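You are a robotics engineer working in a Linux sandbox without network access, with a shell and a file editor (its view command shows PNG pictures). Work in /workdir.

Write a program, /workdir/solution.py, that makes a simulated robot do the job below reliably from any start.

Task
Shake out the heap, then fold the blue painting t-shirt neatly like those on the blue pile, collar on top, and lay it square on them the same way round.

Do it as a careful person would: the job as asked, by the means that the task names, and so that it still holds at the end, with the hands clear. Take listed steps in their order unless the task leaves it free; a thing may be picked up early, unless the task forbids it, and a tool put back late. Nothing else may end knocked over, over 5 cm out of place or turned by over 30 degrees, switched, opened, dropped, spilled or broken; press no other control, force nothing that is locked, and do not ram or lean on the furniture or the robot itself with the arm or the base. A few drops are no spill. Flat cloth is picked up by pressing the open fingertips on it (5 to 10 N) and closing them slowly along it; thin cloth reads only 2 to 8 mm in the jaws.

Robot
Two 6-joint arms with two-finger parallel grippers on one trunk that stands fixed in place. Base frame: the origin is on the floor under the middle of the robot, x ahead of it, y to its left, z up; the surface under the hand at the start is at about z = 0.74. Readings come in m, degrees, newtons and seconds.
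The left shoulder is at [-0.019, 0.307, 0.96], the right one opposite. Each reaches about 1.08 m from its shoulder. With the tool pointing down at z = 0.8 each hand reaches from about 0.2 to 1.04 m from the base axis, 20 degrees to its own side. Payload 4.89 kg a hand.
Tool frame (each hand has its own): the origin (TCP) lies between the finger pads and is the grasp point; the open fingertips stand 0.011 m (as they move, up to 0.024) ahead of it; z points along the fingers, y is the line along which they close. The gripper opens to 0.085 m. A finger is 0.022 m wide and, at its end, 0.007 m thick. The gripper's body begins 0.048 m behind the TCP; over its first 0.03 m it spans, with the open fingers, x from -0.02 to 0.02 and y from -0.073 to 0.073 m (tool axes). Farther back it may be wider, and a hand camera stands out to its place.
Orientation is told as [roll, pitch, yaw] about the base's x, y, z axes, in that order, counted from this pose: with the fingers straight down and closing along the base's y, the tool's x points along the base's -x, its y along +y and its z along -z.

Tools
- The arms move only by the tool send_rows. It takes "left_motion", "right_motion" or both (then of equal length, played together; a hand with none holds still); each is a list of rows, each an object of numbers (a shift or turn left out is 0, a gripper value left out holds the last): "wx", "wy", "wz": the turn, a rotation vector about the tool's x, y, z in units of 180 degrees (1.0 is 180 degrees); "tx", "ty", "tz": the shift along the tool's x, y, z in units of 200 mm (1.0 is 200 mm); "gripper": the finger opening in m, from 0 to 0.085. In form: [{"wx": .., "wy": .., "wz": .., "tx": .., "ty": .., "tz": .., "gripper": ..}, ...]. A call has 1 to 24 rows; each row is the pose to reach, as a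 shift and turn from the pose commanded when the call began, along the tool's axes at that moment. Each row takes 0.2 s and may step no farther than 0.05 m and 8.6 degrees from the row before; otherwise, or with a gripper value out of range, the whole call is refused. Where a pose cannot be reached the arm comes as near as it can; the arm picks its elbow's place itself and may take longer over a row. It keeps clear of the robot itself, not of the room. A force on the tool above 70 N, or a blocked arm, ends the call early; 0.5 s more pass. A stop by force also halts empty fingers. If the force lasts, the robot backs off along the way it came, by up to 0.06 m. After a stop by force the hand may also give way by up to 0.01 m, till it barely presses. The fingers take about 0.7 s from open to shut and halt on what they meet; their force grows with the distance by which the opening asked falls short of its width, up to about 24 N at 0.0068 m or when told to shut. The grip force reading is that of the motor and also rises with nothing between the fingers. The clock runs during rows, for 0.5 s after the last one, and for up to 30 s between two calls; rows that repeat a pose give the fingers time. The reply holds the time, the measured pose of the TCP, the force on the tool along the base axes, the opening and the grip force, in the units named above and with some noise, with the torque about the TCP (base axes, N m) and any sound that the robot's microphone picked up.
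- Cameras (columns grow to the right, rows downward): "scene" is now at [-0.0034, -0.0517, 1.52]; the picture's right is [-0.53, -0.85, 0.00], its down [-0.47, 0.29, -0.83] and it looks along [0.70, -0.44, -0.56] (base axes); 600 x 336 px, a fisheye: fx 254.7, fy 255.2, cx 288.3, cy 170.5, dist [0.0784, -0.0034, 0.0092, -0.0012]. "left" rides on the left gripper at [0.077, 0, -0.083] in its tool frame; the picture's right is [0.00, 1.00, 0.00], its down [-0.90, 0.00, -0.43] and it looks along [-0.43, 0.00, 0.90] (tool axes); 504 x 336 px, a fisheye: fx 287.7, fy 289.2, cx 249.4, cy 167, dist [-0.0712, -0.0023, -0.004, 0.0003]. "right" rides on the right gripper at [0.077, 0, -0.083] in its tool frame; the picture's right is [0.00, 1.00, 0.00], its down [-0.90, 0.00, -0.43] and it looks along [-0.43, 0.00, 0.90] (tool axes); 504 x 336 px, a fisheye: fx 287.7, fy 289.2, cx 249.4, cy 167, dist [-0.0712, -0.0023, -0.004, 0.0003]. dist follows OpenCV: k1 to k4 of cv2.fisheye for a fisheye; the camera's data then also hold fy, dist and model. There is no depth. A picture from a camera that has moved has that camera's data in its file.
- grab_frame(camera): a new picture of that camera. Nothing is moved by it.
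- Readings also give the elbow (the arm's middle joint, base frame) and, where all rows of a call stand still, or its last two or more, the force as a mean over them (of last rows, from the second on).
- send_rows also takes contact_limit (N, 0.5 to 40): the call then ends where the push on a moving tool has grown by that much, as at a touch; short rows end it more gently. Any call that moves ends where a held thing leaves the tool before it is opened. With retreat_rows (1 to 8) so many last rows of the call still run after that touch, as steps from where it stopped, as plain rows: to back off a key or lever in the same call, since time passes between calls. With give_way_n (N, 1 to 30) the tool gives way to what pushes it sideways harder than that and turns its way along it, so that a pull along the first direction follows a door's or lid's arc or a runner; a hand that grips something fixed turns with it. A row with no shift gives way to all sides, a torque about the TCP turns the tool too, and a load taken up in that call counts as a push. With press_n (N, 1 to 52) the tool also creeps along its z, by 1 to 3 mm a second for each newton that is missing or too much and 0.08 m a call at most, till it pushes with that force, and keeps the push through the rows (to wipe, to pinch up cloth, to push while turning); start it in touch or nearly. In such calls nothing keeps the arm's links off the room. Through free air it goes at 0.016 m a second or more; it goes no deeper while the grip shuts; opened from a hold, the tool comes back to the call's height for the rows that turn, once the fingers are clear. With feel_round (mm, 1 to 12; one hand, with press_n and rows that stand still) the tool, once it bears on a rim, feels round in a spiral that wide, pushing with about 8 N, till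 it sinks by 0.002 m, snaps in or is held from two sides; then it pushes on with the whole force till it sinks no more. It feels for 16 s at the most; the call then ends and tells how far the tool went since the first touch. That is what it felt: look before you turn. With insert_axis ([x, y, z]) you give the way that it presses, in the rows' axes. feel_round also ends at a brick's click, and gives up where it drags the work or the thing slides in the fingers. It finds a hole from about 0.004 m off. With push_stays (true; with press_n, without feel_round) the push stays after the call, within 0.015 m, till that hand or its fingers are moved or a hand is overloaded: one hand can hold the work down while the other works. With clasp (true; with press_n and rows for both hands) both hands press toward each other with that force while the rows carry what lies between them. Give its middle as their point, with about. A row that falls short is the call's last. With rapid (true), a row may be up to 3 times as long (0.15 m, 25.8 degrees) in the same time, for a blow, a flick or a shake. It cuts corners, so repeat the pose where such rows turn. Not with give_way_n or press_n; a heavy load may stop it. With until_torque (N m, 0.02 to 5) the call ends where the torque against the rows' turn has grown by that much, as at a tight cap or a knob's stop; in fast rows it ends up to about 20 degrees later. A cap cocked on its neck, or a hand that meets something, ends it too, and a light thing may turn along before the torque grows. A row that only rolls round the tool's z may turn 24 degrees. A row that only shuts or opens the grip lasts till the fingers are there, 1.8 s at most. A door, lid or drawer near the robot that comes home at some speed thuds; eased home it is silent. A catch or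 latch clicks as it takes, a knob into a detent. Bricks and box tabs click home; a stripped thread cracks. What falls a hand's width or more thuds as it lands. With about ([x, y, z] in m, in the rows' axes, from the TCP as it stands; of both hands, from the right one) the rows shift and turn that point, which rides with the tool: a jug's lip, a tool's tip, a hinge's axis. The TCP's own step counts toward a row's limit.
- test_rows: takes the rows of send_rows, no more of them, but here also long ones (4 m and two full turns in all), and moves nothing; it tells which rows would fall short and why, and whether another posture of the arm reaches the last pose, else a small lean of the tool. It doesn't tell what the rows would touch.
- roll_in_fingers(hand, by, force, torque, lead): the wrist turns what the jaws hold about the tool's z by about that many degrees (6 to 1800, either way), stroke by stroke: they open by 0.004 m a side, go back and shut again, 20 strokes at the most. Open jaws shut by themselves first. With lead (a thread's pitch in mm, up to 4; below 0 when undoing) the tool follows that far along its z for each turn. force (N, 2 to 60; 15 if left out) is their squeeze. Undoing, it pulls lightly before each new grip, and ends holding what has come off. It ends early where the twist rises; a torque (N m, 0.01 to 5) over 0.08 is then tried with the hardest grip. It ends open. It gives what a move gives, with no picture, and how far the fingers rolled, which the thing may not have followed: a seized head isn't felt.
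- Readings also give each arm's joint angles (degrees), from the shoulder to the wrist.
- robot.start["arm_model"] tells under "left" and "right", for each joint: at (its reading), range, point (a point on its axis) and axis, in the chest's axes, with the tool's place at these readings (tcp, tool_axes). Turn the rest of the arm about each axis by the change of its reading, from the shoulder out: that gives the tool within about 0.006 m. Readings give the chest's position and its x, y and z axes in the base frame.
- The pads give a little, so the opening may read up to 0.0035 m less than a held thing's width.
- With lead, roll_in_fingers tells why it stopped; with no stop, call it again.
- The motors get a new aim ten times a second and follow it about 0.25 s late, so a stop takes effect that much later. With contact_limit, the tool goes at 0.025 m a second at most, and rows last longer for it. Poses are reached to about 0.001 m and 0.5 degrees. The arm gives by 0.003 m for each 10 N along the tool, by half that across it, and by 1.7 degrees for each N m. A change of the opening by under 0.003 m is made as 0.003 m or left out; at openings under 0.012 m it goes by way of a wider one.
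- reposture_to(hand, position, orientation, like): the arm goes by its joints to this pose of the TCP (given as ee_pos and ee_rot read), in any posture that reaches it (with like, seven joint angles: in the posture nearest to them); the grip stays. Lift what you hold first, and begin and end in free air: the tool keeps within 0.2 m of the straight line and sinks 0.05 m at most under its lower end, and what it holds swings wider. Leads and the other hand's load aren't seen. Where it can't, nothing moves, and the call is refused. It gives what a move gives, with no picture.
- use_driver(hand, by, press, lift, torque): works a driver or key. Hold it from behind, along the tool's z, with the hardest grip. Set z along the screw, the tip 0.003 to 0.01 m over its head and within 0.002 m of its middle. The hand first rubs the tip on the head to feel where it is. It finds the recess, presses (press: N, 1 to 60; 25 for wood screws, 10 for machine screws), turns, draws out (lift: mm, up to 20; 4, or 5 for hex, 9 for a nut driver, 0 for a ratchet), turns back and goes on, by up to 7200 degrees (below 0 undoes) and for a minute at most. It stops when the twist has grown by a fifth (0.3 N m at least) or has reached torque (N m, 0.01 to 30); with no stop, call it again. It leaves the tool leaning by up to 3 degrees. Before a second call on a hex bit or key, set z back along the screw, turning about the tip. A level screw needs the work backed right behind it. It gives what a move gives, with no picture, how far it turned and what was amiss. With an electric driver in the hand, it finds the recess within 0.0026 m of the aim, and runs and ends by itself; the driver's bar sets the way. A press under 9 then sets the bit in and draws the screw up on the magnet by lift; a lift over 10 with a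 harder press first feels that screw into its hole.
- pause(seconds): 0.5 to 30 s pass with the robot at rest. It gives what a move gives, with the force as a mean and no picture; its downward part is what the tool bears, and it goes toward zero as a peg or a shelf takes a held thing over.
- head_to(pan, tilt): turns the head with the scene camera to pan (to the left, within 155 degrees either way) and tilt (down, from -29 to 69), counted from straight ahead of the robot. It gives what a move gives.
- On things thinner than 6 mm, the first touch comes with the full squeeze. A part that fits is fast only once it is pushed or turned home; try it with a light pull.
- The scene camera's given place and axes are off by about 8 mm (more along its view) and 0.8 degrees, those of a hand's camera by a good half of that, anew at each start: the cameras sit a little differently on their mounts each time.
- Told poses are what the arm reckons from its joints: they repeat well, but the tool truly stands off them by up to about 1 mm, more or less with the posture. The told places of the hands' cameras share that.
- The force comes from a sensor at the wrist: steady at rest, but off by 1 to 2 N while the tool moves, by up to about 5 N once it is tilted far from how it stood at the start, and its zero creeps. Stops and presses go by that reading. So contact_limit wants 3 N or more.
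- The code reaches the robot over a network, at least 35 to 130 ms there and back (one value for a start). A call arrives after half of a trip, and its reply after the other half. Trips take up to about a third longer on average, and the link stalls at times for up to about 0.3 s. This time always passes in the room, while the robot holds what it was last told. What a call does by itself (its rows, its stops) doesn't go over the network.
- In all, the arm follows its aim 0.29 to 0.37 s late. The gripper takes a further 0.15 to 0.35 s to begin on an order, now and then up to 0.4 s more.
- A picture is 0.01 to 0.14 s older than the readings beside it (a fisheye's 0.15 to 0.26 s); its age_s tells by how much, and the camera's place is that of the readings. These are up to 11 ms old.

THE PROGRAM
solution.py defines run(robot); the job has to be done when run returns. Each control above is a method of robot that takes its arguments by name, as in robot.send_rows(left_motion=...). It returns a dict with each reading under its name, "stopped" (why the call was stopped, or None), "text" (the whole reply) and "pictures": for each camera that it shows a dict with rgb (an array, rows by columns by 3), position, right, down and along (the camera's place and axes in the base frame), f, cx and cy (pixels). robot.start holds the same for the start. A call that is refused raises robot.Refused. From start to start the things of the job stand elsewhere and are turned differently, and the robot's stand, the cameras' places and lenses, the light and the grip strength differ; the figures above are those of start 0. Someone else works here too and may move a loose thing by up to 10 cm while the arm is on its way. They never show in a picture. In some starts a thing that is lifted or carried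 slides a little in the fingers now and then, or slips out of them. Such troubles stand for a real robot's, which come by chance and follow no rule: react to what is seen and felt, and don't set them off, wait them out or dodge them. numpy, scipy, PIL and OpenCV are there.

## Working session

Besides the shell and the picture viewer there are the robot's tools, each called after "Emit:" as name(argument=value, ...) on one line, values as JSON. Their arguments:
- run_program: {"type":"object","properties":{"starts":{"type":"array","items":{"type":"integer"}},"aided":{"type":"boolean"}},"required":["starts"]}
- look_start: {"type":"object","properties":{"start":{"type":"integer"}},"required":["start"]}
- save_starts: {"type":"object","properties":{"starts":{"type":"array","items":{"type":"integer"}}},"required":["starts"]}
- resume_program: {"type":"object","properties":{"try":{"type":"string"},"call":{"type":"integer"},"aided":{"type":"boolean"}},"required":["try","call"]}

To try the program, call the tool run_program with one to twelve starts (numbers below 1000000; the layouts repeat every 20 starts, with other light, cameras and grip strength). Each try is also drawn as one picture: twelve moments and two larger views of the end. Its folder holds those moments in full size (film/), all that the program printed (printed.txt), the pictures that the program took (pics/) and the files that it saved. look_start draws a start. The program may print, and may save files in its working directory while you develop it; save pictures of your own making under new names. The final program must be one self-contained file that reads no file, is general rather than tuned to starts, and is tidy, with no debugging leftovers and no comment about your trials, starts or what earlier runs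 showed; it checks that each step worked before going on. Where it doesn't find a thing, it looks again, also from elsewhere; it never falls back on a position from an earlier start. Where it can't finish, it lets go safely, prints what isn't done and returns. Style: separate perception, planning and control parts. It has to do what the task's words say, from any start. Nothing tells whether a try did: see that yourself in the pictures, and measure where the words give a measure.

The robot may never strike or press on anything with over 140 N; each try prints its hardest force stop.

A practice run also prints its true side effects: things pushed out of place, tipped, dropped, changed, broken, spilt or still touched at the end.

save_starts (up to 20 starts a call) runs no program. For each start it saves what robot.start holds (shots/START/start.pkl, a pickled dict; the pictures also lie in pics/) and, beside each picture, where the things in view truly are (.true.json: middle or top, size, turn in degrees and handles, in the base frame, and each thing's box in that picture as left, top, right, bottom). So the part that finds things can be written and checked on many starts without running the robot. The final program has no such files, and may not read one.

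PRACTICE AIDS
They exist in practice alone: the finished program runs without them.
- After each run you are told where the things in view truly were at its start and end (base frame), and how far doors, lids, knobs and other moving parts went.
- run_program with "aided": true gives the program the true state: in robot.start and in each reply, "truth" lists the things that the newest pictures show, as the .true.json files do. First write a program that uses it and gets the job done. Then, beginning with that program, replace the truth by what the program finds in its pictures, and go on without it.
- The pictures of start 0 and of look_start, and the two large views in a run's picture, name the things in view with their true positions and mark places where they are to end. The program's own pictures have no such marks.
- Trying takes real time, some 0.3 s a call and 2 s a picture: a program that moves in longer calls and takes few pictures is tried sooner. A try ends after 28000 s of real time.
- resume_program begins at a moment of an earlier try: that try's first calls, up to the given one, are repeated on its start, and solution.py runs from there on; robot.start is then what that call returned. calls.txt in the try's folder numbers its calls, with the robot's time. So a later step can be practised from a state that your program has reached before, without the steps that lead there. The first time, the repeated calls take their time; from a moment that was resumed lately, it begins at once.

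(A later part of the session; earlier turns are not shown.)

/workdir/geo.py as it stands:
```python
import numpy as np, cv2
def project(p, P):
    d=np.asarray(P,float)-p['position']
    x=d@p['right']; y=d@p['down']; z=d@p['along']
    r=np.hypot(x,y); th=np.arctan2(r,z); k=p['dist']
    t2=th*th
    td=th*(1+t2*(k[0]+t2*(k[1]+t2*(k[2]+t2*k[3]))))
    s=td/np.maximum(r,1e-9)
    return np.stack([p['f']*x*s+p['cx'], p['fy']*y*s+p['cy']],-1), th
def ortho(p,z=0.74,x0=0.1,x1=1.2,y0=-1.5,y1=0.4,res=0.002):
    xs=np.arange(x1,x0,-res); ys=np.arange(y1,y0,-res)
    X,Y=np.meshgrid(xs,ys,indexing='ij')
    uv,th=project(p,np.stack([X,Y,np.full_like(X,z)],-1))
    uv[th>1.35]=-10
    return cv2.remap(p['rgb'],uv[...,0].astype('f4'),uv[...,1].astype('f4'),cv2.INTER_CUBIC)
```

```bash
cd /workdir && cat prog/2_planning.py prog/3_control.py
```

```text
# ------------------------------------------------------------------ planning
#
# A spot is (x, y, height, yaw, lean x, lean y) of a hand's closed fingertips:
# they close along the heading yaw + 90 and point off the vertical by the lean.
# Tracks give each hand a list of spots, to be passed in step.

ARM_BASES = {"left": np.array([0.06, 0.42]), "right": np.array([0.06, -0.42])}
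SIDES = {"left": 1, "right": -1}
SHOULDER_Z = 0.96
ARM_OFFSET = 0.134
WRIST_LINK = 0.1
TIP_TO_WRIST = 0.266
TCP_TO_TIP = 0.024
MAX_STRETCH = 0.8
MAX_ROLL = 168
MAX_PINCH_LEAN = 28
SHELF_X, SHELF_Z = 0.72, 1.21
POINTING_DOWN = np.diag([-1.0, 1.0, -1.0])

# Where both hands reach what each step needs: the left hand's places for shaking
# and at the ends of the strokes that lay the shirt out, and the hem for the folds.
WORK_PLACE = np.array([0.56, -0.45])
SHAKE_PLACE = np.array([0.55, -0.3])
LAY_ENDS = {"any": Frame((0.72, -0.3), 0), "away": Frame((0.79, -0.295), 3), "toward": Frame((0.36, -0.355), 188)}
SIDE_FOLD_FRAME = Frame((0.525, -0.32), -82)
HALF_FOLD_FRAME = Frame((0.75, -0.38), 195)

EDGE_BITE = 0.008
CORNER_INSET = 0.022
SIDE_FOLD_SLACK = 0.014
HALF_FOLD_SLACK = 0.014
SPLAY = 12
FINAL_TILT = 35
FINAL_INSET = 0.015
FINAL_DRAG = 0.02


def spot(place, height, closing, lean=(0.0, 0.0)):
    return np.array([*place, height, closing - 90, *lean], float)


def raised(spots, height):
    return spots + np.array([0, 0, height, 0, 0, 0])


def outward(hand, place):
    """Heading of the plane in which the arm bends when its wrist is over a place."""
    offset = place[:2] - ARM_BASES[hand]
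    skew = np.arcsin(ARM_OFFSET / max(np.linalg.norm(offset), 1.1 * ARM_OFFSET))
    return heading_of(offset) + SIDES[hand] * np.degrees(skew)


def lean_rotation(lean):
    return Rotation.from_rotvec(np.radians(lean) @ np.array([[0, -1, 0], [1, 0, 0]]))


def lean_to_reach(hand, tip, lean, direction, limit):
    """The lean, grown toward a direction just enough to let the arm reach a point and stay off the shelf."""
    leans = lean + np.outer(np.arange(0.0, 70.0, 0.25), direction)
    along = lean_rotation(leans).apply([0, 0, -1])
    wrist = tip - TIP_TO_WRIST * along
    out = np.sqrt(np.maximum(np.sum((wrist[:, :2] - ARM_BASES[hand]) ** 2, 1) - ARM_OFFSET ** 2, 0))
    slant = np.arctan2(along[:, :2] @ unit(outward(hand, tip)), -along[:, 2])
    stretch = np.hypot(out - WRIST_LINK * np.cos(slant), wrist[:, 2] - SHOULDER_Z - WRIST_LINK * np.sin(slant))
    works = (stretch <= MAX_STRETCH) & ((wrist[:, 0] < SHELF_X) | (wrist[:, 2] < SHELF_Z))
    first = works.argmax()
    return leans[first] if works[first] and (first == 0 or np.linalg.norm(leans[first]) <= limit) else None


def tool_pose(hand, spot):
    """TCP and tool axes for a spot. Near the table the hand leans, if it can, with both fingertips level."""
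    tip, height, yaw = np.append(spot[:2], TABLE_Z + spot[2]), spot[2], spot[3]
    out = outward(hand, tip)
    askew = wrap(yaw - out, 0, 180)
    level = np.interp(abs(askew), [55, 75], [1, 0]) * np.interp(height, [0.02, 0.1], [1, 0])
    limit = np.interp(height, [0.0, 0.2], [34, 65])
    for share in (level, level / 2, 0):
        lean = lean_to_reach(hand, tip, spot[4:], unit(out + share * askew), limit)
        if lean is not None:
            axes = (lean_rotation(lean) * Rotation.from_euler("z", yaw, degrees=True)).as_matrix() @ POINTING_DOWN
            return tip - TCP_TO_TIP * axes[:, 2] + [0, 0, fingertip_dip(axes)], axes
    raise Setback(f"the {hand} hand does not reach there")


def spot_at(hand, position, axes):
    """The spot of a hand with this TCP and these tool axes."""
    tip, along = position + TCP_TO_TIP * axes[:, 2], axes[:, 2]
    lean = np.degrees(np.arccos(min(-along[2], 1))) * unit(heading_of(along))
    closing = heading_of(lean_rotation(lean).inv().apply(axes[:, 1]))
    return spot(tip[:2], tip[2] - TABLE_Z - fingertip_dip(axes), wrap(closing, outward(hand, tip) + 90), lean)


def fingertip_dip(axes):
    """How far the lowest corner of leaning fingertips lies under their middle."""
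    return 0.011 * abs(axes[2, 0]) + 0.007 * abs(axes[2, 1])


def level_closing(hand, place, closing):
    """The closing line nearest to a wanted one with which both fingertips can press on a place, or None."""
    for turn in sorted(range(-90, 91, 10), key=abs):
        try:
            _, axes = tool_pose(hand, spot(place, 0.0, closing + turn))
        except Setback:
            continue
        if abs(axes[2, 1]) < 0.05 and -axes[2, 2] > np.cos(np.radians(MAX_PINCH_LEAN)):
            return closing + turn
    return None


def orient(tracks):
    """The tracks with each hand turned by half turns so that its wrist has room and its camera is clear."""
    poses = {hand: [tool_pose(hand, spot) for spot in track] for hand, track in tracks.items()}
    oriented = {}
    for hand, track in tracks.items():
        others = [poses[other] for other in tracks if other != hand]
        choices = []
        for half_turns in range(-4, 5):
            option = np.array(track) + [0, 0, 0, 180 * half_turns, 0, 0]
            rolls = np.abs([spot[3] - outward(hand, spot) for spot in option])
            if rolls.max() < MAX_ROLL:
                cameras = [position + axes @ [0.09 * (-1) ** half_turns, 0, -0.08] for position, axes in poses[hand]]
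                choices.append((camera_risk(cameras, others) + rolls.mean() / 1e4, option))
        if not choices:
            raise Setback(f"the {hand} wrist cannot turn that far")
        oriented[hand] = min(choices, key=lambda choice: choice[0])[1]
    return oriented


def camera_risk(cameras, other_tracks):
    """By how much a camera comes too near to the table or to the other hand."""
    risks = [TABLE_Z + 0.075 - camera[2] for camera in cameras]
    for track in other_tracks:
        risks += [0.16 - np.linalg.norm(position - 0.08 * axes[:, 2] - camera)
                  for camera, (position, axes) in zip(cameras, track)]
    return max(0.0, *risks)


def far_ends(patch):
    """Grips just inside the two points of a heap's outline that lie farthest apart."""
    hull = cv2.convexHull(patch.outline.astype(np.float32))[:, 0]
    apart = np.linalg.norm(hull[:, None] - hull[None], axis=-1)
    return hull[list(np.unravel_index(apart.argmax(), apart.shape))]


def inside(patch, corner, depth):
    """A place on the cloth a little in from a corner of its outline."""
    cloth = CHART[patch.mask]
    inward = cloth[np.linalg.norm(cloth - corner, axis=1) < 0.035].mean(0) - corner
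    return corner + depth * inward / np.linalg.norm(inward)


class Hold:
    """Two hands holding the shirt up by two corners, and the stroke that lays it down."""

    def __init__(self, grips, drop, end):
        self.grips = dict(zip(HANDS, sorted(grips, key=lambda place: -place @ unit(100))))
        self.drop, self.end = drop, end
        self.line = wrap(end.heading + 90, 90, 180)
        apart = self.grips["left"] - self.grips["right"]
        self.span = np.linalg.norm(apart)
        line = wrap(heading_of(apart), self.line)
        closings = {hand: level_closing(hand, grip, line + 90) for hand, grip in self.grips.items()}
        if None in closings.values():
            raise Setback("a corner of the shirt is out of reach")
        self.closings = {hand: closing - line + self.line for hand, closing in closings.items()}
        rest = [self.at(SHAKE_PLACE, drop + 0.05, self.span), *self.stations(self.span)]
        tracks = orient({hand: [spot(grip, 0.002, closings[hand]), *(spots[hand] for spots in rest)]
                         for hand, grip in self.grips.items()})
        self.pinch = {hand: track[0] for hand, track in tracks.items()}
        self.closings = {hand: track[-1][3] + 90 for hand, track in tracks.items()}

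    def at(self, place, height, span):
        places = {"left": place, "right": place - span * unit(self.line)}
        return {hand: spot(places[hand], height, self.closings[hand]) for hand in HANDS}

    def middle_when_laid(self, span):
        return self.end.at(0, -self.drop / 2) - span / 2 * unit(self.line)

    def aloft(self, span):
        return self.at(SHAKE_PLACE, self.drop + 0.05, span)

    def stations(self, span):
        """The stroke: the lower edge touches down on the move, and the rest is drawn out ahead of it."""
        back = 0.95 * (self.drop - 0.04)
        return [self.at(self.end.at(0, -short), height, span)
                for short, height in ((back + 0.035, self.drop + 0.02), (back, self.drop - 0.04), (0.0, 0.018))]

    def lift(self, span):
        return {hand: [raised(self.pinch[hand], 0.12), self.aloft(span)[hand]] for hand in HANDS}

    def stroke(self, span):
        return {hand: [spots[hand] for spots in self.stations(span)] for hand in HANDS}


def plan_hem_hold(shirt, bite):
    """The hold by the hem's corners that lays the shirt out face down."""
    grips = [inside(shirt.patch, shirt.frame.at(*shirt.hem_corner(side)), bite) for side in (1, -1)]
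    left, right = sorted(grips, key=lambda place: -place @ unit(100))
    top_faces_robot = shirt.frame.v @ unit(heading_of(left - right) + 90) > 0
    return Hold(grips, FULL_LENGTH + 0.01, LAY_ENDS["away" if top_faces_robot != shirt.face_up else "toward"])


def plan_slide(frame, goal, half_width):
    """Tracks for two hands pressing on the shirt's leading corners to move it from one frame to another."""
    turn = wrap(goal.heading - frame.heading)
    lead = -np.sign(turn) or 1
    middle, goal_middle = frame.at(0, FULL_LENGTH / 2), goal.at(0, FULL_LENGTH / 2)
    frames = [Frame(middle + (goal_middle - middle) * share, frame.heading + turn * share).moved(0, -FULL_LENGTH / 2)
              for share in np.linspace(0, 1, max(2, round(abs(turn) / 6)) + 1)]
    for side in (lead, -lead):
        for v in (0.035, 0.08, 0.13):
            points = {"left": (side * half_width, v), "right": (-side * 0.9 * half_width, 0.345)}
            if all(level_closing(hand, step.at(*point), 0) is not None
                   for hand, point in points.items() for step in frames):
                return orient({hand: [spot(step.at(*point), 0.004, step.heading + 90) for step in frames]
                               for hand, point in points.items()})
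    raise Setback("the hem is out of the left hand's reach")


def arc(start, end, closing, landing, lean=(0.0, 0.0), steps=8):
    """The track that folds a pinched edge over from start to end."""
    radius = np.linalg.norm(end - start) / 2
    return [spot(start + (end - start) * (1 - np.cos(angle)) / 2,
                 0.003 + 0.9 * radius * np.sin(angle) + (landing - 0.003) * angle / np.pi, closing, lean)
            for angle in np.linspace(0, np.pi, steps + 1)]


def plan_side_fold(shirt, side, crease, bite):
    """Tracks that fold one side, hem corner and sleeve together, over at a distance from the middle."""
    corner, tip = shirt.hem_corner(side), shirt.sleeve_tip(side)
    points = {"left": corner + [-side * bite, 0.016], "right": tip + [-side * (bite + 0.004), 0]}
    return orient({hand: arc(shirt.frame.at(u, v), shirt.frame.at(side * (2 * crease + SIDE_FOLD_SLACK) - u, v),
                             shirt.frame.heading + 90, landing=0.008 if hand == "left" else 0.012)
                   for hand, (u, v) in points.items()})


def plan_half_fold(strip, length, bite):
    """Tracks that bring the hem over to the shoulders, leaving a package of that length."""
    landing = 2 * (strip.length - length) - bite - HALF_FOLD_SLACK
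    reach = strip.width / 2 - CORNER_INSET
    return orient({hand: arc(strip.frame.at(-side * reach, strip.hem_at(-side * reach) + bite),
                             strip.frame.at(-side * reach, landing), strip.frame.heading, landing=0.014,
                             lean=SPLAY * side * strip.frame.u, steps=10) for hand, side in SIDES.items()})


def plan_carry(package, pile, bite):
    """Tracks that lift a face-down package by its fold and lay it face up on the pile, collar first."""
    source = package.frame.moved(0, -package.length / 2)
    target = pile.frame.moved(0, -package.length / 2)
    hang = package.length - 0.02
    clear = pile.height + hang + 0.04
    tracks = {}
    for hand, side in SIDES.items():
        u = side * (package.width / 2 - CORNER_INSET)
        closing = wrap(source.heading, target.heading, 180)
        track = [spot(source.at(-u, v), height, closing, SPLAY * side * source.u)
                 for v, height in ((bite, 0.004), (0.06, 0.13), (0.12, clear))]
        stations = ((hang + FINAL_DRAG + 0.03, clear, 0), (hang + FINAL_DRAG, pile.height + hang, 0.2),
                    (hang / 2 + FINAL_INSET, pile.height + 0.56 * hang, 0.6), (FINAL_INSET, pile.height + 0.016, 1))
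        tracks[hand] = track + [spot(target.at(u, v), height, target.heading,
                                     share * FINAL_TILT * target.v - SPLAY * side * target.u)
                                for v, height, share in stations]
    return orient(tracks)


# ------------------------------------------------------------------- control

OPEN = 0.085
PARKED = {"left": spot((0.36, 0.24), 0.33, 90), "right": spot((0.5, -0.62), 0.36, 90)}
PINCH_FORCE = 6
SLIDE_FORCE = 5
EMPTY_GAP = 0.001


class Hands:
    """Moves the two hands from spot to spot and works their fingers."""

    def __init__(self, robot):
        self.robot = robot
        self.reading = robot.start
        self.holding = set()

    def pose(self, hand):
        turn = Rotation.from_euler("xyz", self.reading[f"{hand}_ee_rot"], degrees=True)
        return np.array(self.reading[f"{hand}_ee_pos"]), turn.as_matrix() @ POINTING_DOWN

    def spot(self, hand):
        return spot_at(hand, *self.pose(hand))

    def grips_cloth(self, hand):
        return self.reading[f"{hand}_finger_gap"] >= EMPTY_GAP

    def send(self, rows, **options):
        self.reading = self.robot.send_rows(**{f"{hand}_motion": motion for hand, motion in rows.items()}, **options)
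        if self.reading["stopped"]:
            raise Setback(self.reading["stopped"])
        if any("out of reach" in name for name in self.reading):
            raise Setback("a hand fell short of its aim")
        if not all(map(self.grips_cloth, self.holding)):
            raise Setback("the cloth is not in the fingers")

    def row(self, hand, pose):
        position, axes = self.pose(hand)
        shift = axes.T @ (pose[0] - position) / 0.2
        turn = Rotation.from_matrix(axes.T @ pose[1]).as_rotvec() / np.pi
        return dict(zip(("tx", "ty", "tz", "wx", "wy", "wz"), map(float, [*shift, *turn])))

    def go(self, tracks, gap=None, rest=0, rapid=False, **options):
        """Takes the hands along their tracks in step, and keeps them at the end for some rows."""
        limits = np.array([0.115, 21] if rapid else [0.04, 7.2])
        last = {hand: self.spot(hand) for hand in tracks}
        poses = {hand: [self.pose(hand)] for hand in tracks}
        for stop in zip(*tracks.values()):
            stop = dict(zip(tracks, stop))
            count = max(steps_between(poses[hand][-1], tool_pose(hand, stop[hand]), *limits) for hand in tracks)
            for share in np.linspace(0, 1, count + 1)[1:]:
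                goals = {hand: tool_pose(hand, last[hand] + share * (stop[hand] - last[hand])) for hand in tracks}
                parts = max(steps_between(poses[hand][-1], goals[hand], *1.1 * limits) for hand in tracks)
                for hand in tracks:
                    poses[hand] += poses_between(poses[hand][-1], goals[hand], parts)
            last = stop
        poses = {hand: way[1:] + way[-1:] * rest for hand, way in poses.items()}
        fingers = {} if gap is None else {"gripper": gap}
        for first in range(0, len(next(iter(poses.values()))), 24):
            self.send({hand: [{**self.row(hand, pose), **fingers} for pose in way[first:first + 24]]
                       for hand, way in poses.items()}, rapid=rapid, **options)

    def move(self, spots, **options):
        self.go({hand: [spot] for hand, spot in spots.items()}, **options)

    def touch_down(self, spots, gap, clearance=0.06):
        self.move({hand: raised(spot, clearance) for hand, spot in spots.items()}, gap=gap, rapid=True)
        self.go({hand: [raised(spot, 0.012), spot] for hand, spot in spots.items()})

    def draw_back(self, hands, distance=0.05):
        """Takes the hands off the cloth along their fingers."""
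        spots = {}
        for hand in hands:
            position, axes = self.pose(hand)
            spots[hand] = spot_at(hand, position - distance * axes[:, 2], axes)
        self.move(spots)

    def pinch(self, spots, width=0.03, clearance=0.06):
        """Presses the open fingertips on the cloth and closes them along it."""
        self.touch_down(spots, width, clearance)
        self.holding |= set(spots)
        self.send({hand: [{"gripper": width}] * 2 + [{"gripper": 0.0}] for hand in spots}, press_n=PINCH_FORCE)

    def release(self, width=0.03):
        hands, self.holding = self.holding, set()
        if hands:
            self.send({hand: [{"gripper": width}] for hand in hands})
            self.draw_back(hands)

    def carry(self, tracks, **options):
        """Pinches the cloth at the start of the tracks and lets it go at their end."""
        self.pinch({hand: track[0] for hand, track in tracks.items()}, **options)
        self.go({hand: track[1:] for hand, track in tracks.items()})
        self.release()

    def slide(self, tracks):
        """Presses the fingertips on the cloth and takes it along."""
        self.touch_down({hand: track[0] for hand, track in tracks.items()}, 0.012)
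        self.go({hand: [track[0], track[0], *track] for hand, track in tracks.items()}, press_n=SLIDE_FORCE)
        self.draw_back(tracks)

    def feel_height(self, hand, place, at_most):
        self.touch_down({hand: spot(place, at_most, 90)}, 0.0, 0.03)
        self.send({hand: [{"gripper": 0.0}] * 15}, press_n=3)
        height = self.spot(hand)[2]
        self.draw_back([hand])
        return height

    def tension(self, line):
        """How hard the hands are drawn toward each other along a heading."""
        return np.subtract(self.reading["right_mean force"], self.reading["left_mean force"])[:2] @ unit(line) / 2

    def shake(self, spots):
        self.go({hand: [spot, *[raised(spot, 0.07), spot] * 3] for hand, spot in spots.items()}, rest=3, rapid=True)


def steps_between(start, end, step, turn):
    angle = np.degrees(Rotation.from_matrix(start[1].T @ end[1]).magnitude())
    return 1 + int(max(np.linalg.norm(end[0] - start[0]) / step, angle / turn))


def poses_between(start, end, count):
    turn = Rotation.from_matrix(start[1].T @ end[1]).as_rotvec()
    return [(start[0] + share * (end[0] - start[0]), start[1] @ Rotation.from_rotvec(share * turn).as_matrix())
            for share in np.linspace(0, 1, count + 1)[1:]]


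class Eyes:
    """Looks at the table with the right hand's camera."""

    def __init__(self, robot, hands):
        self.robot, self.hands = robot, hands
        self.mount = np.zeros(6)
        self.pile = self.pile_seen_by = None
        self.shirt_place = None

    def picture(self, place, height, ahead=0.08, aside=0.0, yaw=0.0):
        """A picture with a place that far ahead of the fingertips and to their left."""
        viewpoint = spot(Frame(place, yaw).at(-aside, -ahead), height, yaw + 90)
        self.hands.move({"left": PARKED["left"], "right": viewpoint}, gap=OPEN, rest=2, rapid=True)
        return self.robot.grab_frame(camera="right")["pictures"]["right"]

    def camera(self, *view, **options):
        return Camera(self.picture(*view, **options), self.mount)

    def survey(self):
        """Finds the pile and the heap, and corrects the camera's mount with views of the pile's print."""
        for place in ((0.53, -0.25), (0.66, -0.1), (0.66, -0.45), (0.5, 0.0)):
            patches = find_patches(self.camera(place, 0.46), 0.03)
            printed = max(patches, key=lambda patch: patch.printed.sum(), default=None)
            if printed is None or printed.printed.sum() < 100:
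                continue
            mark = CHART[printed.printed].mean(0)
            height = self.hands.feel_height("right", mark + 0.02 * unit(heading_of(printed.centre - mark)), 0.065)
            views = ((0.24, 0.0, 0.0, 0), (0.44, 0.18, 0.15, 0), (0.44, 0.04, -0.2, 0),
                     (0.28, 0.06, 0.0, 65), (0.2, 0.08, 0.06, -55))
            mount = calibrate([self.picture(mark, *view) for view in views], mark, height)
            if mount is not None:
                self.mount = mount
                others = [patch.centre for patch in patches if patch is not printed]
                self.shirt_place = others[0] if others else WORK_PLACE
                self.find_pile(printed.centre, height)
                return
        raise Setback("the pile of folded shirts is not to be seen")

    def find_pile(self, place, height):
        for look_height in (0.24, 0.32, 0.42):
            patches = find_patches(self.camera(place, look_height, 0.03), height)
            if patches:
                patch = min(patches, key=lambda patch: np.linalg.norm(patch.centre - place))
                place = patch.centre
                if patch.whole and patch.printed.sum() > 100:
                    pile = measure_folded(patch, heading_of(patch.centre - CHART[patch.printed].mean(0)), height)
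                    if pile.fill > 0.85:
                        self.pile, self.pile_seen_by = pile, patch.camera
                        return
        raise Setback("the pile of folded shirts is not to be seen")

    def shirt(self, look_height=0.46, ahead=0.11, height=CLOTH_HEIGHT):
        """The shirt that is being folded, looked for where it was left and then all over the table."""
        place, patch = self.shirt_place, None
        search = [np.array([0.62, y]) for y in (-0.45, -0.1, -0.7)]
        for _ in range(6):
            camera = self.camera(np.clip(place, [0.46, -0.8], [0.75, 0.0]), look_height, ahead)
            patches = find_patches(camera, height, self.pile.silhouette(camera))
            look_height, ahead = 0.52, 0.11
            if patches:
                patch, place = patches[0], patches[0].centre
                if patch.whole:
                    break
            elif search:
                place = search.pop(0)
        if patch is None:
            raise Lost("the shirt is not to be seen")
        self.shirt_place = patch.centre
        return patch
```

```bash
cd /workdir && cat prog/4_job.py prog/dev.py prog/variant.py build.sh
```

```text
# ------------------------------------------------------------------- the job

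TAUT = 1.2
MAX_SPAN = 0.56
HEAP_DROP = 0.3
PACKAGE_HEIGHT = 0.015
ROUNDED_EDGES = 0.008
MAX_STEPS = 40
HEM_SHAKE = False


class Job:
    def __init__(self, robot):
        self.hands = Hands(robot)
        self.eyes = Eyes(robot, self.hands)
        self.misses = 0
        self.body_width = BODY_WIDTH
        self.collar_heading = 0.0

    def do(self):
        """Each step looks first, and tells which step comes next."""
        self.eyes.survey()
        step = self.open_out
        for _ in range(MAX_STEPS):
            try:
                step = step()
                self.misses = 0
            except Setback as setback:
                print("Trying again:", setback)
                self.misses += 1
                self.put_down()
            if step is None:
                return
        raise Lost("the shirt is not folded and stacked")

    @property
    def bite(self):
        """How far in from an edge to pinch: farther after a miss."""
        return EDGE_BITE + 0.005 * (self.misses % 4)

    @property
    def size(self):
        return self.eyes.pile.width + ROUNDED_EDGES, self.eyes.pile.length + ROUNDED_EDGES

    def open_out(self):
        """Shakes the shirt out by two far ends, then by its hem, till it lies open and face down."""
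        patch = self.eyes.shirt()
        shirt = find_laid(patch, BODY_WIDTH)
        note("open", shirt and (shirt.fit, shirt.width, shirt.length, shirt.face_up, shirt.lies_open))
        if shirt is None:
            grips = [inside(patch, corner, self.bite + 0.01) for corner in far_ends(patch)]
            self.shake_out(Hold(grips, HEAP_DROP, LAY_ENDS["any"]), True)
        elif shirt.face_up or not shirt.lies_open:
            self.shake_out(plan_hem_hold(shirt, self.bite + 0.008), HEM_SHAKE)
        else:
            self.slide(shirt, SIDE_FOLD_FRAME)
            return self.fold_near_side
        return self.open_out

    def shake_out(self, hold, shake):
        """Lifts the shirt with both hands, draws it taut, shakes it and lays it out on the table."""
        hands, span = self.hands, max(hold.span - 0.04, 0.2)
        hands.pinch(hold.pinch, clearance=0.13)
        hands.go(hold.lift(span), rest=4)
        hands.move(hold.aloft(span), rest=3)
        slack, tension = hands.tension(hold.line), 0.0
        while span < MAX_SPAN and tension < TAUT:
            span += 0.025
            hands.move(hold.aloft(span), rest=3)
            tension = hands.tension(hold.line) - slack
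            note("span", span, tension)
        span -= np.clip(0.008 * (tension - TAUT), 0, 0.02)
        if shake:
            hands.shake(hold.aloft(span))
        hands.go(hold.stroke(span))
        hands.release()
        self.eyes.shirt_place = hold.middle_when_laid(span)

    def slide(self, shirt, goal):
        self.hands.slide(plan_slide(shirt.frame, goal, shirt.width / 2 - 0.035))
        self.eyes.shirt_place = goal.at(0, FULL_LENGTH / 2)

    def flat_shirt(self, width):
        """The shirt, if it lies face down at full length and is about that wide."""
        shirt = find_laid(self.eyes.shirt(), width)
        note("laid", shirt and (shirt.fit, shirt.frame.origin, shirt.frame.heading, shirt.width, shirt.length))
        if shirt is None or shirt.face_up or shirt.length < FULL_LENGTH - 0.03:
            return None
        return shirt

    def fold_near_side(self):
        shirt = self.flat_shirt(BODY_WIDTH)
        if shirt is None or not shirt.lies_at(SIDE_FOLD_FRAME):
            return self.open_out
        self.body_width = shirt.width
        self.hands.carry(plan_side_fold(shirt, -1, self.size[0] / 2, self.bite))
        return self.fold_far_side

    def fold_far_side(self):
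        width = self.size[0]
        shirt = self.flat_shirt((self.body_width + width) / 2)
        if shirt is None:
            return self.open_out
        centred = (shirt.width - self.body_width + width) / 2
        crease = np.clip(width - shirt.width / 2, centred - 0.008, centred + 0.008)
        self.hands.carry(plan_side_fold(shirt, 1, crease, self.bite))
        return self.fold_in_half

    def fold_in_half(self):
        """Turns the strip to where both hands reach all of it, and folds the hem onto the shoulders."""
        width, length = self.size
        strip = self.flat_shirt(width)
        if strip is None:
            return self.open_out
        if not strip.lies_at(HALF_FOLD_FRAME):
            self.slide(strip, HALF_FOLD_FRAME)
            return self.fold_in_half
        self.hands.carry(plan_half_fold(strip, length, self.bite))
        self.eyes.shirt_place = strip.frame.at(0, strip.length - length / 2)
        self.collar_heading = strip.frame.heading
        return self.stack

    def stack(self):
        """Carries the package by its fold onto the pile, turning it face up on the way."""
        eyes = self.eyes
        eyes.find_pile(eyes.pile.frame.origin, eyes.pile.height)
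        pile = eyes.pile
        note("pile", pile.frame.origin, pile.frame.heading, pile.width, pile.length, pile.height)
        package = measure_folded(eyes.shirt(0.28, 0.03, PACKAGE_HEIGHT), self.collar_heading, PACKAGE_HEIGHT)
        note("package", package.frame.origin, package.frame.heading, package.width, package.length, package.fill)
        if np.abs(np.subtract((package.width, package.length), self.size)).max() > 0.03:
            return self.open_out
        self.hands.carry(plan_carry(package, pile, self.bite + 0.004), width=0.04)
        return self.inspect

    def inspect(self):
        eyes, pile = self.eyes, self.eyes.pile
        camera = eyes.camera(pile.frame.origin, 0.28, 0.03)
        placed = follow_print(eyes.pile_seen_by, pile, camera, pile.frame, pile.height + PACKAGE_HEIGHT)
        note("placed", placed and (pile.frame.local(placed.origin), placed.heading - pile.frame.heading))
        eyes.picture(pile.frame.origin, 0.1, 0.2)
        return None

    def put_down(self):
        """Lays down whatever the hands still hold in the middle of the table, and lets go."""
        hands = self.hands
        hands.holding = set(filter(hands.grips_cloth, hands.holding))
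        spots = {hand: hands.spot(hand) for hand in hands.holding}
        if any(spot[2] > 0.12 for spot in spots.values()):
            hands.move({hand: PARKED[hand] for hand in HANDS if hand not in spots} or spots, rapid=True)
            shift = WORK_PLACE - np.mean([spot[:2] for spot in spots.values()], 0)
            hands.go({hand: [spot(at[:2] + shift + [ahead, 0], height, at[3] + 90)
                             for ahead, height in ((-0.08, max(at[2], 0.4)), (0.1, 0.04))] for hand, at in spots.items()})
            self.eyes.shirt_place = WORK_PLACE
        hands.holding = set(HANDS)
        hands.release()


def run(robot):
    job = Job(robot)
    try:
        job.do()
    except (Lost, Setback, robot.Refused) as trouble:
        job.put_down()
        print("Not done:", trouble)


# ---- development harness
import time as _time, pickle as _pickle
_T0 = _time.time()
def _fmt(a):
    if isinstance(a, (float, np.floating)): return f"{a:.4f}"
    if isinstance(a, (tuple, list, np.ndarray)): return "[" + " ".join(_fmt(x) for x in a) + "]"
    return str(a)
def _log(*a):
    with open("log.txt", "a") as f: f.write(" ".join(_fmt(x) for x in a) + "\n")
def note(*a): _log("#", *a)
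def print(*a): _log("# PRINT", *a)
STARTS=[[0.4205, -0.5288, 1.0613], [0.4528, -0.5085, 1.055], [0.3382, -0.4999, 1.0824], [0.4233, -0.6439, 1.0675], [0.506, -0.5686, 1.0777], [0.4202, -0.5981, 1.0645], [0.5199, -0.5713, 1.0413], [0.5004, -0.6189, 1.1113], [0.4502, -0.6249, 1.0178], [0.4454, -0.5945, 1.0321], [0.3625, -0.5436, 1.07], [0.369, -0.5216, 1.0715], [0.4022, -0.4545, 1.034], [0.473, -0.5247, 1.0318], [0.3393, -0.5174, 1.0256], [0.4059, -0.5656, 1.063], [0.4299, -0.5626, 1.0106], [0.3663, -0.5486, 1.0808], [0.4152, -0.5858, 1.0324], [0.4141, -0.4803, 1.0353]]
LIMIT = 250
class _Done(BaseException): pass
class _Proxy:
    def __init__(s, r): s.r = r; s.start = r.start; s.Refused = r.Refused; s.n = 0; s.calls = 0
    def _truth(s, rep):
        if "truth" in rep:
            T = rep["truth"]; T = T["things"] if isinstance(T, dict) else T
            for t in T:
                if "painting" in t["name"]: _log("   truth", t["own_corners"], "neck", t["neck"], "open", t["lies_open"], "top", t["top_z"], "c", t["centre"])
    def send_rows(s, **k):
        s.calls += 1
        rep = s.r.send_rows(**k)
        n = len(k.get("left_motion") or k.get("right_motion"))
        import sys; f = sys._getframe(1); names = []
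        while f and f.f_code.co_name != "do": names.append(f.f_code.co_name); f = f.f_back
        _log(f"[{rep['time_s']:.1f}s/{_time.time()-_T0:.0f}] c{s.calls}", "/".join(names[::-1][:-1][:5]), n, "stop:", rep["stopped"], *[f"{h[0]}: {rep[h+'_ee_pos']} {rep[h+'_ee_rot']} F{rep[h+'_wrist_force']} g{rep[h+'_finger_gap']} {rep[h+'_gripper_force']}" for h in HANDS if h + "_motion" in k])
        ex = {a: v for a, v in rep.items() if not (a in ("stopped", "text", "pictures", "truth", "time_s", "chest position", "chest axes", "head pan, tilt") or "joints allow" in a or a.split("_", 1)[-1] in ("ee_pos", "ee_rot", "wrist_force", "moment", "finger_gap", "gripper_force", "elbow", "joint angles", "mean force"))}
        if ex: _log("   EXTRA", ex)
        if "release" in names and "draw_back" in names: s._truth(rep)
        if rep["time_s"] > LIMIT: raise _Done()
        return rep
    def grab_frame(s, **k):
        s.calls += 1
        rep = s.r.grab_frame(**k); s.n += 1
        _pickle.dump(rep, open(f"snap_{s.n:02d}.pkl", "wb")); _log(f"   snap {s.n} c{s.calls}"); s._truth(rep)
        return rep
    def __getattr__(s, a): return getattr(s.r, a)
_run = run
def run(robot):
    k = int(np.argmin(np.linalg.norm(np.array(STARTS) - robot.start["right_ee_pos"], axis=1)))
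    note("layout", k)
    variant(k)
    try: _run(_Proxy(robot))
    except _Done: note("time limit")
    except Exception:
        import traceback; note("CRASH", traceback.format_exc())
def variant(k):
    global HEM_SHAKE, FINAL_TILT
    HEM_SHAKE = k in (1, 3, 6, 9, 13)
    if k in (2, 3, 11): FINAL_TILT = 10
#!/bin/sh
cd /workdir
if [ "$1" = final ]; then cat prog/[0-4]_*.py > solution.py; else cat prog/[0-4]_*.py prog/dev.py prog/variant.py > solution.py; fi
python -m py_compile solution.py && wc -l solution.py
```

```bash
cd /workdir && ls runs | tail -14; ls runs/014_start8; cat ov.py; cat dig.py; cat runs/014_start8/log.txt | cut -c1-260 | tail -42
```

```text
013_start8
013_start9
014_start0
014_start1
014_start11
014_start13
014_start2
014_start3
014_start4
014_start5
014_start6
014_start7
014_start8
014_start9
calls.txt
film
film.png
log.txt
pics
printed.txt
snap_01.pkl
snap_02.pkl
snap_03.pkl
snap_04.pkl
snap_05.pkl
snap_06.pkl
snap_07.pkl
snap_08.pkl
snap_09.pkl
snap_10.pkl
snap_11.pkl
snap_12.pkl
snap_13.pkl
snap_14.pkl
snap_15.pkl
snap_16.pkl
snap_17.pkl
snap_18.pkl
snap_19.pkl
snap_20.pkl
solution.py
import sys,glob,pickle,re,numpy as np
from geo import *; from sheet import sheet
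# ov.py cols res size z run start:snap,snap ...   (centred on the blue cloth)
def view(f,res,size,z,centre=None,gain=1.35):
    p=next(iter(pickle.load(open(f,'rb'))['pictures'].values()))
    if centre is None:
        o,a=np.array(p['position']),np.array(p['along']); c=(o+a*(z-o[2])/a[2])[:2]+[0.0,0]
        for r in (0.3,0.22):
            im=ortho(p,z,c[0]-r,c[0]+r,c[1]-r,c[1]+r,0.004).astype(float); m=(im[...,2]-im[...,0])>0.05*(im[...,2]+im[...,0]+20)
            from scipy import ndimage
            lab,n=ndimage.label(m)
            if n:
                k=np.argmax(np.bincount(lab.ravel())[1:])+1; rr,cc=np.nonzero(lab==k); c=np.array([c[0]+r-(rr.min()+rr.max())/2*0.004,c[1]+r-(cc.min()+cc.max())/2*0.004])
    else: c=centre
    return np.clip(ortho(p,z,c[0]-size/2,c[0]+size/2,c[1]-size/2,c[1]+size/2,res)*gain,0,255).astype('u1')
if __name__=='__main__':
    cols,res,size,z,run=int(sys.argv[1]),*map(float,sys.argv[2:5]),sys.argv[5]; ims=[];L=[]
    for a in sys.argv[6:]:
        k,ns=a.split(':')
        for n in ns.split(','):
            fs=sorted(glob.glob(f'runs/{run}_start{k}/snap_*.pkl')); n=int(n); f=fs[n-1 if n>0 else n]
            ims.append(view(f,res,size,z)); L.append(f'{k}:{int(f[-6:-4])}')
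    sheet(ims,'view/s.png',cols,1,L)
import sys,re,glob
run=sys.argv[1]; ks=sys.argv[2:]
for d in sorted(glob.glob(f'runs/{run}_start*'),key=lambda d:int(d.split('start')[1])):
    if ks and d.split('start')[1] not in ks: continue
    print('==',d); t='0'; last=None; out=[]; spans=[]
    for l in open(d+'/log.txt'):
        m=re.match(r'\[([\d.]+)s/\d+\] c(\d+) (\S*)',l)
        if m:
            t=m.group(1); p=m.group(3).split('/'); name=p[1] if len(p)>1 and p[1] in('shake_out','slide','shirt','flat_shirt','find_pile') else p[0]
            if name not in('shirt','flat_shirt','find_pile') and name!=last: out.append(f'{name}@{float(t):.0f}')
            last=name
            if p[-1]=='pinch': out.append('g'+','.join(f'{float(x)*1000:.1f}' for x in re.findall(r' g([\d.]+)',l)))
        elif l.startswith('   snap'): 
            n=int(l.split()[1])
            if n>7: out.append(f'<{n}>')
        elif l.startswith('# span'): (out.pop() if out[-1][:2]=='s=' else 0), out.append('s=%s:%.1f'%(l.split()[2][2:5],float(l.split()[3])))
        elif l.startswith('# layout'): pass
        elif l.startswith('#'): out.append('{'+re.sub(r'[\[\]]','',re.sub(r'(?:(?<!\d)0)?(\.\d{3})\d',r'\1',l[2:].strip())).replace('False','F').replace('True','T').replace('PRINT Trying again:','!!')+'}')
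        elif 'EXTRA' in l: out.append(l.strip()[:100])
        elif not l.startswith(' ') and l.strip(): out.append(l.rstrip()[:80])
    print(' ',' '.join(out))
# laid [1.0000 [0.7618 -0.3705] 195.6821 0.1780 0.4450]
[166.7s/1174] c87 fold_in_half/carry/pinch/touch_down/move 7 stop: None l: [0.7352, -0.2969, 0.826] [2.9, -21.0, -74.7] F[0.1, -1.5, -0.2] g0.0299 0.1 r: [0.7742, -0.4401, 0.8281] [0.3, -12.3, 105.6] F[0.7, -0.5, -0.3] g0.0299 0.0
[168.1s/1181] c88 fold_in_half/carry/pinch/touch_down/go 3 stop: None l: [0.7375, -0.2988, 0.7707] [0.5, -23.4, -74.4] F[0.1, -0.5, 1.4] g0.0299 0.0 r: [0.775, -0.4413, 0.77] [-0.4, -11.9, 105.7] F[0.1, 0.1, 0.9] g0.0299 0.3
[170.7s/1205] c89 fold_in_half/carry/pinch 3 stop: None l: [0.7376, -0.3003, 0.7688] [0.7, -23.4, -74.4] F[0.3, 0.9, 5.6] g0.0 19.5 r: [0.774, -0.4413, 0.7692] [-0.5, -11.8, 105.7] F[-0.1, -0.5, 6.5] g0.0 17.8
# PRINT Trying again: the cloth is not in the fingers
[173.1s/1227] c90 put_down/release 1 stop: None l: [0.7376, -0.3, 0.7701] [0.5, -23.3, -74.4] F[0.4, -0.3, 1.2] g0.0299 0.1 r: [0.7745, -0.4414, 0.7698] [-0.4, -11.9, 105.7] F[0.4, 0.4, 0.9] g0.0299 0.1
[174.2s/1237] c91 put_down/release/draw_back/move/go 2 stop: None l: [0.7323, -0.2819, 0.811] [0.6, -23.4, -74.4] F[-0.3, -2.3, 0.1] g0.0299 0.0 r: [0.7772, -0.4508, 0.8158] [-0.4, -11.8, 105.7] F[0.6, 0.3, -0.8] g0.0299 0.1
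   truth [[0.7440 -0.3550 0.7540] [0.7650 -0.4220 0.7580] [0.4840 -0.5180 0.7700] [0.4740 -0.4460 0.7560]] neck [0.3500 -0.4720 0.7420] open 0.5100 top 0.7780 c [0.5420 -0.4300 0.7480]
[176.9s/1240] c92 fold_in_half/flat_shirt/shirt/camera/picture 9 stop: None l: [0.3613, 0.2413, 1.094] [-0.2, 0.0, -0.2] F[0.2, 0.0, -0.1] g0.0851 0.0 r: [0.443, -0.4291, 1.2249] [0.1, -0.1, -0.1] F[0.3, -0.3, -0.5] g0.0851 0.2
   snap 16 c93
   truth [[0.7440 -0.3550 0.7540] [0.7650 -0.4220 0.7580] [0.4840 -0.5180 0.7700] [0.4740 -0.4460 0.7560]] neck [0.3500 -0.4720 0.7420] open 0.5100 top 0.7780 c [0.5420 -0.4300 0.7480]
# laid [1.0000 [0.7702 -0.3672] 195.6821 0.1800 0.4410]
[179.5s/1244] c94 fold_in_half/carry/pinch/touch_down/move 7 stop: None l: [0.7363, -0.2954, 0.8289] [2.8, -20.7, -74.7] F[0.7, -1.1, 0.6] g0.0299 0.1 r: [0.7745, -0.4396, 0.8267] [0.5, -12.2, 105.7] F[0.1, -0.2, -0.7] g0.0304 0.2
[180.9s/1251] c95 fold_in_half/carry/pinch/touch_down/go 3 stop: None l: [0.7393, -0.2964, 0.7695] [0.7, -23.3, -74.5] F[-0.4, -0.7, 1.7] g0.0299 0.1 r: [0.7775, -0.4422, 0.7694] [-0.2, -11.8, 105.8] F[0.0, 0.0, 1.0] g0.0304 0.8
[183.7s/1286] c96 fold_in_half/carry/pinch 3 stop: None l: [0.7398, -0.2987, 0.7684] [0.9, -23.5, -74.6] F[0.2, -0.3, 5.7] g0.002 23.8 r: [0.7771, -0.4417, 0.7691] [-0.3, -11.6, 105.8] F[-0.2, -0.5, 6.0] g0.0033 23.6
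[188.7s/1363] c97 fold_in_half/carry/go 20 stop: None l: [0.3392, -0.4118, 0.7793] [-0.4, -12.2, -74.1] F[0.6, -0.7, 2.4] g0.0015 23.7 r: [0.3789, -0.5517, 0.7779] [0.1, -12.2, 105.7] F[0.3, 0.5, 1.5] g0.0029 24.1
[190.2s/1383] c98 fold_in_half/carry/release 1 stop: None l: [0.3392, -0.4118, 0.7792] [-0.4, -12.2, -74.1] F[0.4, -0.6, 0.9] g0.0297 0.1 r: [0.3787, -0.5517, 0.7767] [0.1, -12.2, 105.7] F[0.1, -0.3, 0.1] g0.0299 0.2
[191.4s/1396] c99 fold_in_half/carry/release/draw_back/move 2 stop: None l: [0.3375, -0.4015, 0.828] [-0.4, -12.2, -74.1] F[-0.2, -0.8, -0.6] g0.0297 0.0 r: [0.3813, -0.5625, 0.8255] [0.1, -12.2, 105.7] F[0.4, 0.1, -0.8] g0.0299 0.0
   truth [[0.3420 -0.4770 0.7420] [0.3530 -0.5400 0.7420] [0.4890 -0.5210 0.7570] [0.4840 -0.4430 0.7550]] neck [0.3640 -0.4730 0.7410] open 0.2700 top 0.7750 c [0.4580 -0.4550 0.7530]
[194.0s/1404] c100 stack/find_pile/camera/picture/move 9 stop: None l: [0.3608, 0.238, 1.0971] [0.0, 0.0, -0.1] F[0.0, -0.5, -0.6] g0.0847 0.2 r: [0.7404, -0.0405, 1.0064] [1.8, -4.8, -0.2] F[-0.1, -0.2, -0.1] g0.0851 0.0
   snap 17 c101
   truth [[0.3420 -0.4770 0.7420] [0.3530 -0.5400 0.7420] [0.4890 -0.5210 0.7570] [0.4840 -0.4430 0.7550]] neck [0.3640 -0.4730 0.7410] open 0.2700 top 0.7750 c [0.4580 -0.4550 0.7530]
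# pile [0.7703 -0.0404] 20.1084 0.1740 0.2060 0.0489
[196.3s/1408] c102 stack/shirt/camera/picture/move 7 stop: None l: [0.361, 0.2403, 1.094] [0.1, 0.0, -0.1] F[1.1, -0.3, 0.5] g0.0847 0.1 r: [0.4303, -0.4578, 1.0443] [0.0, -0.2, 0.1] F[0.5, -0.2, -0.3] g0.0851 0.0
   snap 18 c103
   truth [[0.3420 -0.4770 0.7420] [0.3530 -0.5400 0.7420] [0.4890 -0.5210 0.7570] [0.4840 -0.4430 0.7550]] neck [0.3640 -0.4730 0.7410] open 0.2700 top 0.7750 c [0.4580 -0.4550 0.7530]
# package [0.4488 -0.4582] 196.6993 0.1840 0.2260 0.9619
[199.2s/1414] c104 stack/carry/pinch/touch_down/move 6 stop: None l: [0.5234, -0.3564, 0.8274] [0.2, -11.9, -73.3] F[0.0, -0.5, 0.2] g0.04 0.0 r: [0.566, -0.5013, 0.8291] [0.1, -11.9, 106.5] F[0.3, -0.1, -0.1] g0.04 0.1
[200.6s/1425] c105 stack/carry/pinch/touch_down/go 3 stop: None l: [0.5245, -0.3572, 0.7711] [-0.3, -12.1, -73.2] F[0.5, -0.7, 2.8] g0.0405 0.3 r: [0.5675, -0.5013, 0.771] [0.2, -12.0, 106.9] F[-0.1, 0.6, 2.7] g0.0405 0.4
[202.7s/1468] c106 stack/carry/pinch 3 stop: None l: [0.5238, -0.3578, 0.7728] [-0.1, -12.1, -73.3] F[0.0, -0.3, 7.3] g0.004 23.2 r: [0.567, -0.5012, 0.7712] [0.2, -11.9, 106.9] F[-0.2, -0.5, 6.1] g0.0033 23.7
[209.3s/1557] c107 stack/carry/go 24 stop: None l: [0.818, 0.0258, 1.0587] [17.5, -24.4, -74.1] F[-1.0, -3.2, 0.8] g0.0033 23.4 r: [0.861, -0.1223, 1.0585] [-41.2, -6.1, 111.6] F[-0.1, 1.3, -1.2] g0.0029 24.3
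[213.8s/1624] c108 stack/carry/go 14 stop: None l: [0.6402, -0.0086, 0.8296] [35.5, -11.3, -73.5] F[-1.3, -2.1, 0.7] g0.0029 23.9 r: [0.6911, -0.149, 0.83] [-35.4, -11.3, 113.8] F[0.8, 1.0, -0.6] g0.0029 23.3
[215.2s/1655] c109 stack/carry/release 1 stop: None l: [0.6402, -0.0086, 0.8298] [35.7, -11.5, -73.6] F[-1.7, -2.2, 0.2] g0.0299 0.1 r: [0.6909, -0.1489, 0.8295] [-35.4, -11.3, 113.8] F[0.6, 0.7, -0.6] g0.0299 0.1
[216.4s/1671] c110 stack/carry/release/draw_back/move 2 stop: None l: [0.6101, -0.0094, 0.8694] [35.8, -11.5, -73.6] F[-1.2, -3.0, 0.0] g0.0299 0.0 r: [0.6676, -0.1677, 0.8693] [-35.4, -11.3, 113.8] F[0.7, 0.8, -1.1] g0.0299 0.1
   truth [[0.8280 0.0210 0.7910] [0.8050 -0.1120 0.7830] [0.8060 -0.1340 0.7920] [0.8150 -0.0270 0.7950]] neck [0.8520 0.0040 0.7830] open 0.2900 top 0.8220 c [0.7640 -0.0470 0.8000]
[218.8s/1674] c111 inspect/camera/picture/move/go 8 stop: None l: [0.3604, 0.2399, 1.0949] [0.0, 0.0, 0.0] F[0.3, -0.4, -0.3] g0.0851 0.1 r: [0.7374, -0.041, 1.045] [1.7, -4.5, -0.1] F[-0.1, -0.4, -0.2] g0.0851 0.0
   snap 19 c112
   truth [[0.8280 0.0210 0.7910] [0.8050 -0.1120 0.7830] [0.8060 -0.1340 0.7920] [0.8150 -0.0270 0.7950]] neck [0.8520 0.0040 0.7830] open 0.2900 top 0.8220 c [0.7640 -0.0470 0.8000]
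# placed [[0.0146 0.0048] 4.0000]
[220.7s/1679] c113 inspect/picture/move/go 5 stop: None l: [0.3602, 0.24, 1.0938] [0.0, 0.0, 0.0] F[0.6, -0.4, 0.2] g0.0851 0.2 r: [0.5709, -0.0411, 0.8643] [-0.2, 0.2, 0.0] F[0.4, 0.2, 0.1] g0.0851 0.0
   snap 20 c114
   truth [[0.8280 0.0210 0.7910] [0.8050 -0.1120 0.7830] [0.8060 -0.1340 0.7920] [0.8150 -0.0270 0.7950]] neck [0.8520 0.0040 0.7830] open 0.2900 top 0.8220 c [0.7640 -0.0470 0.8000]
```

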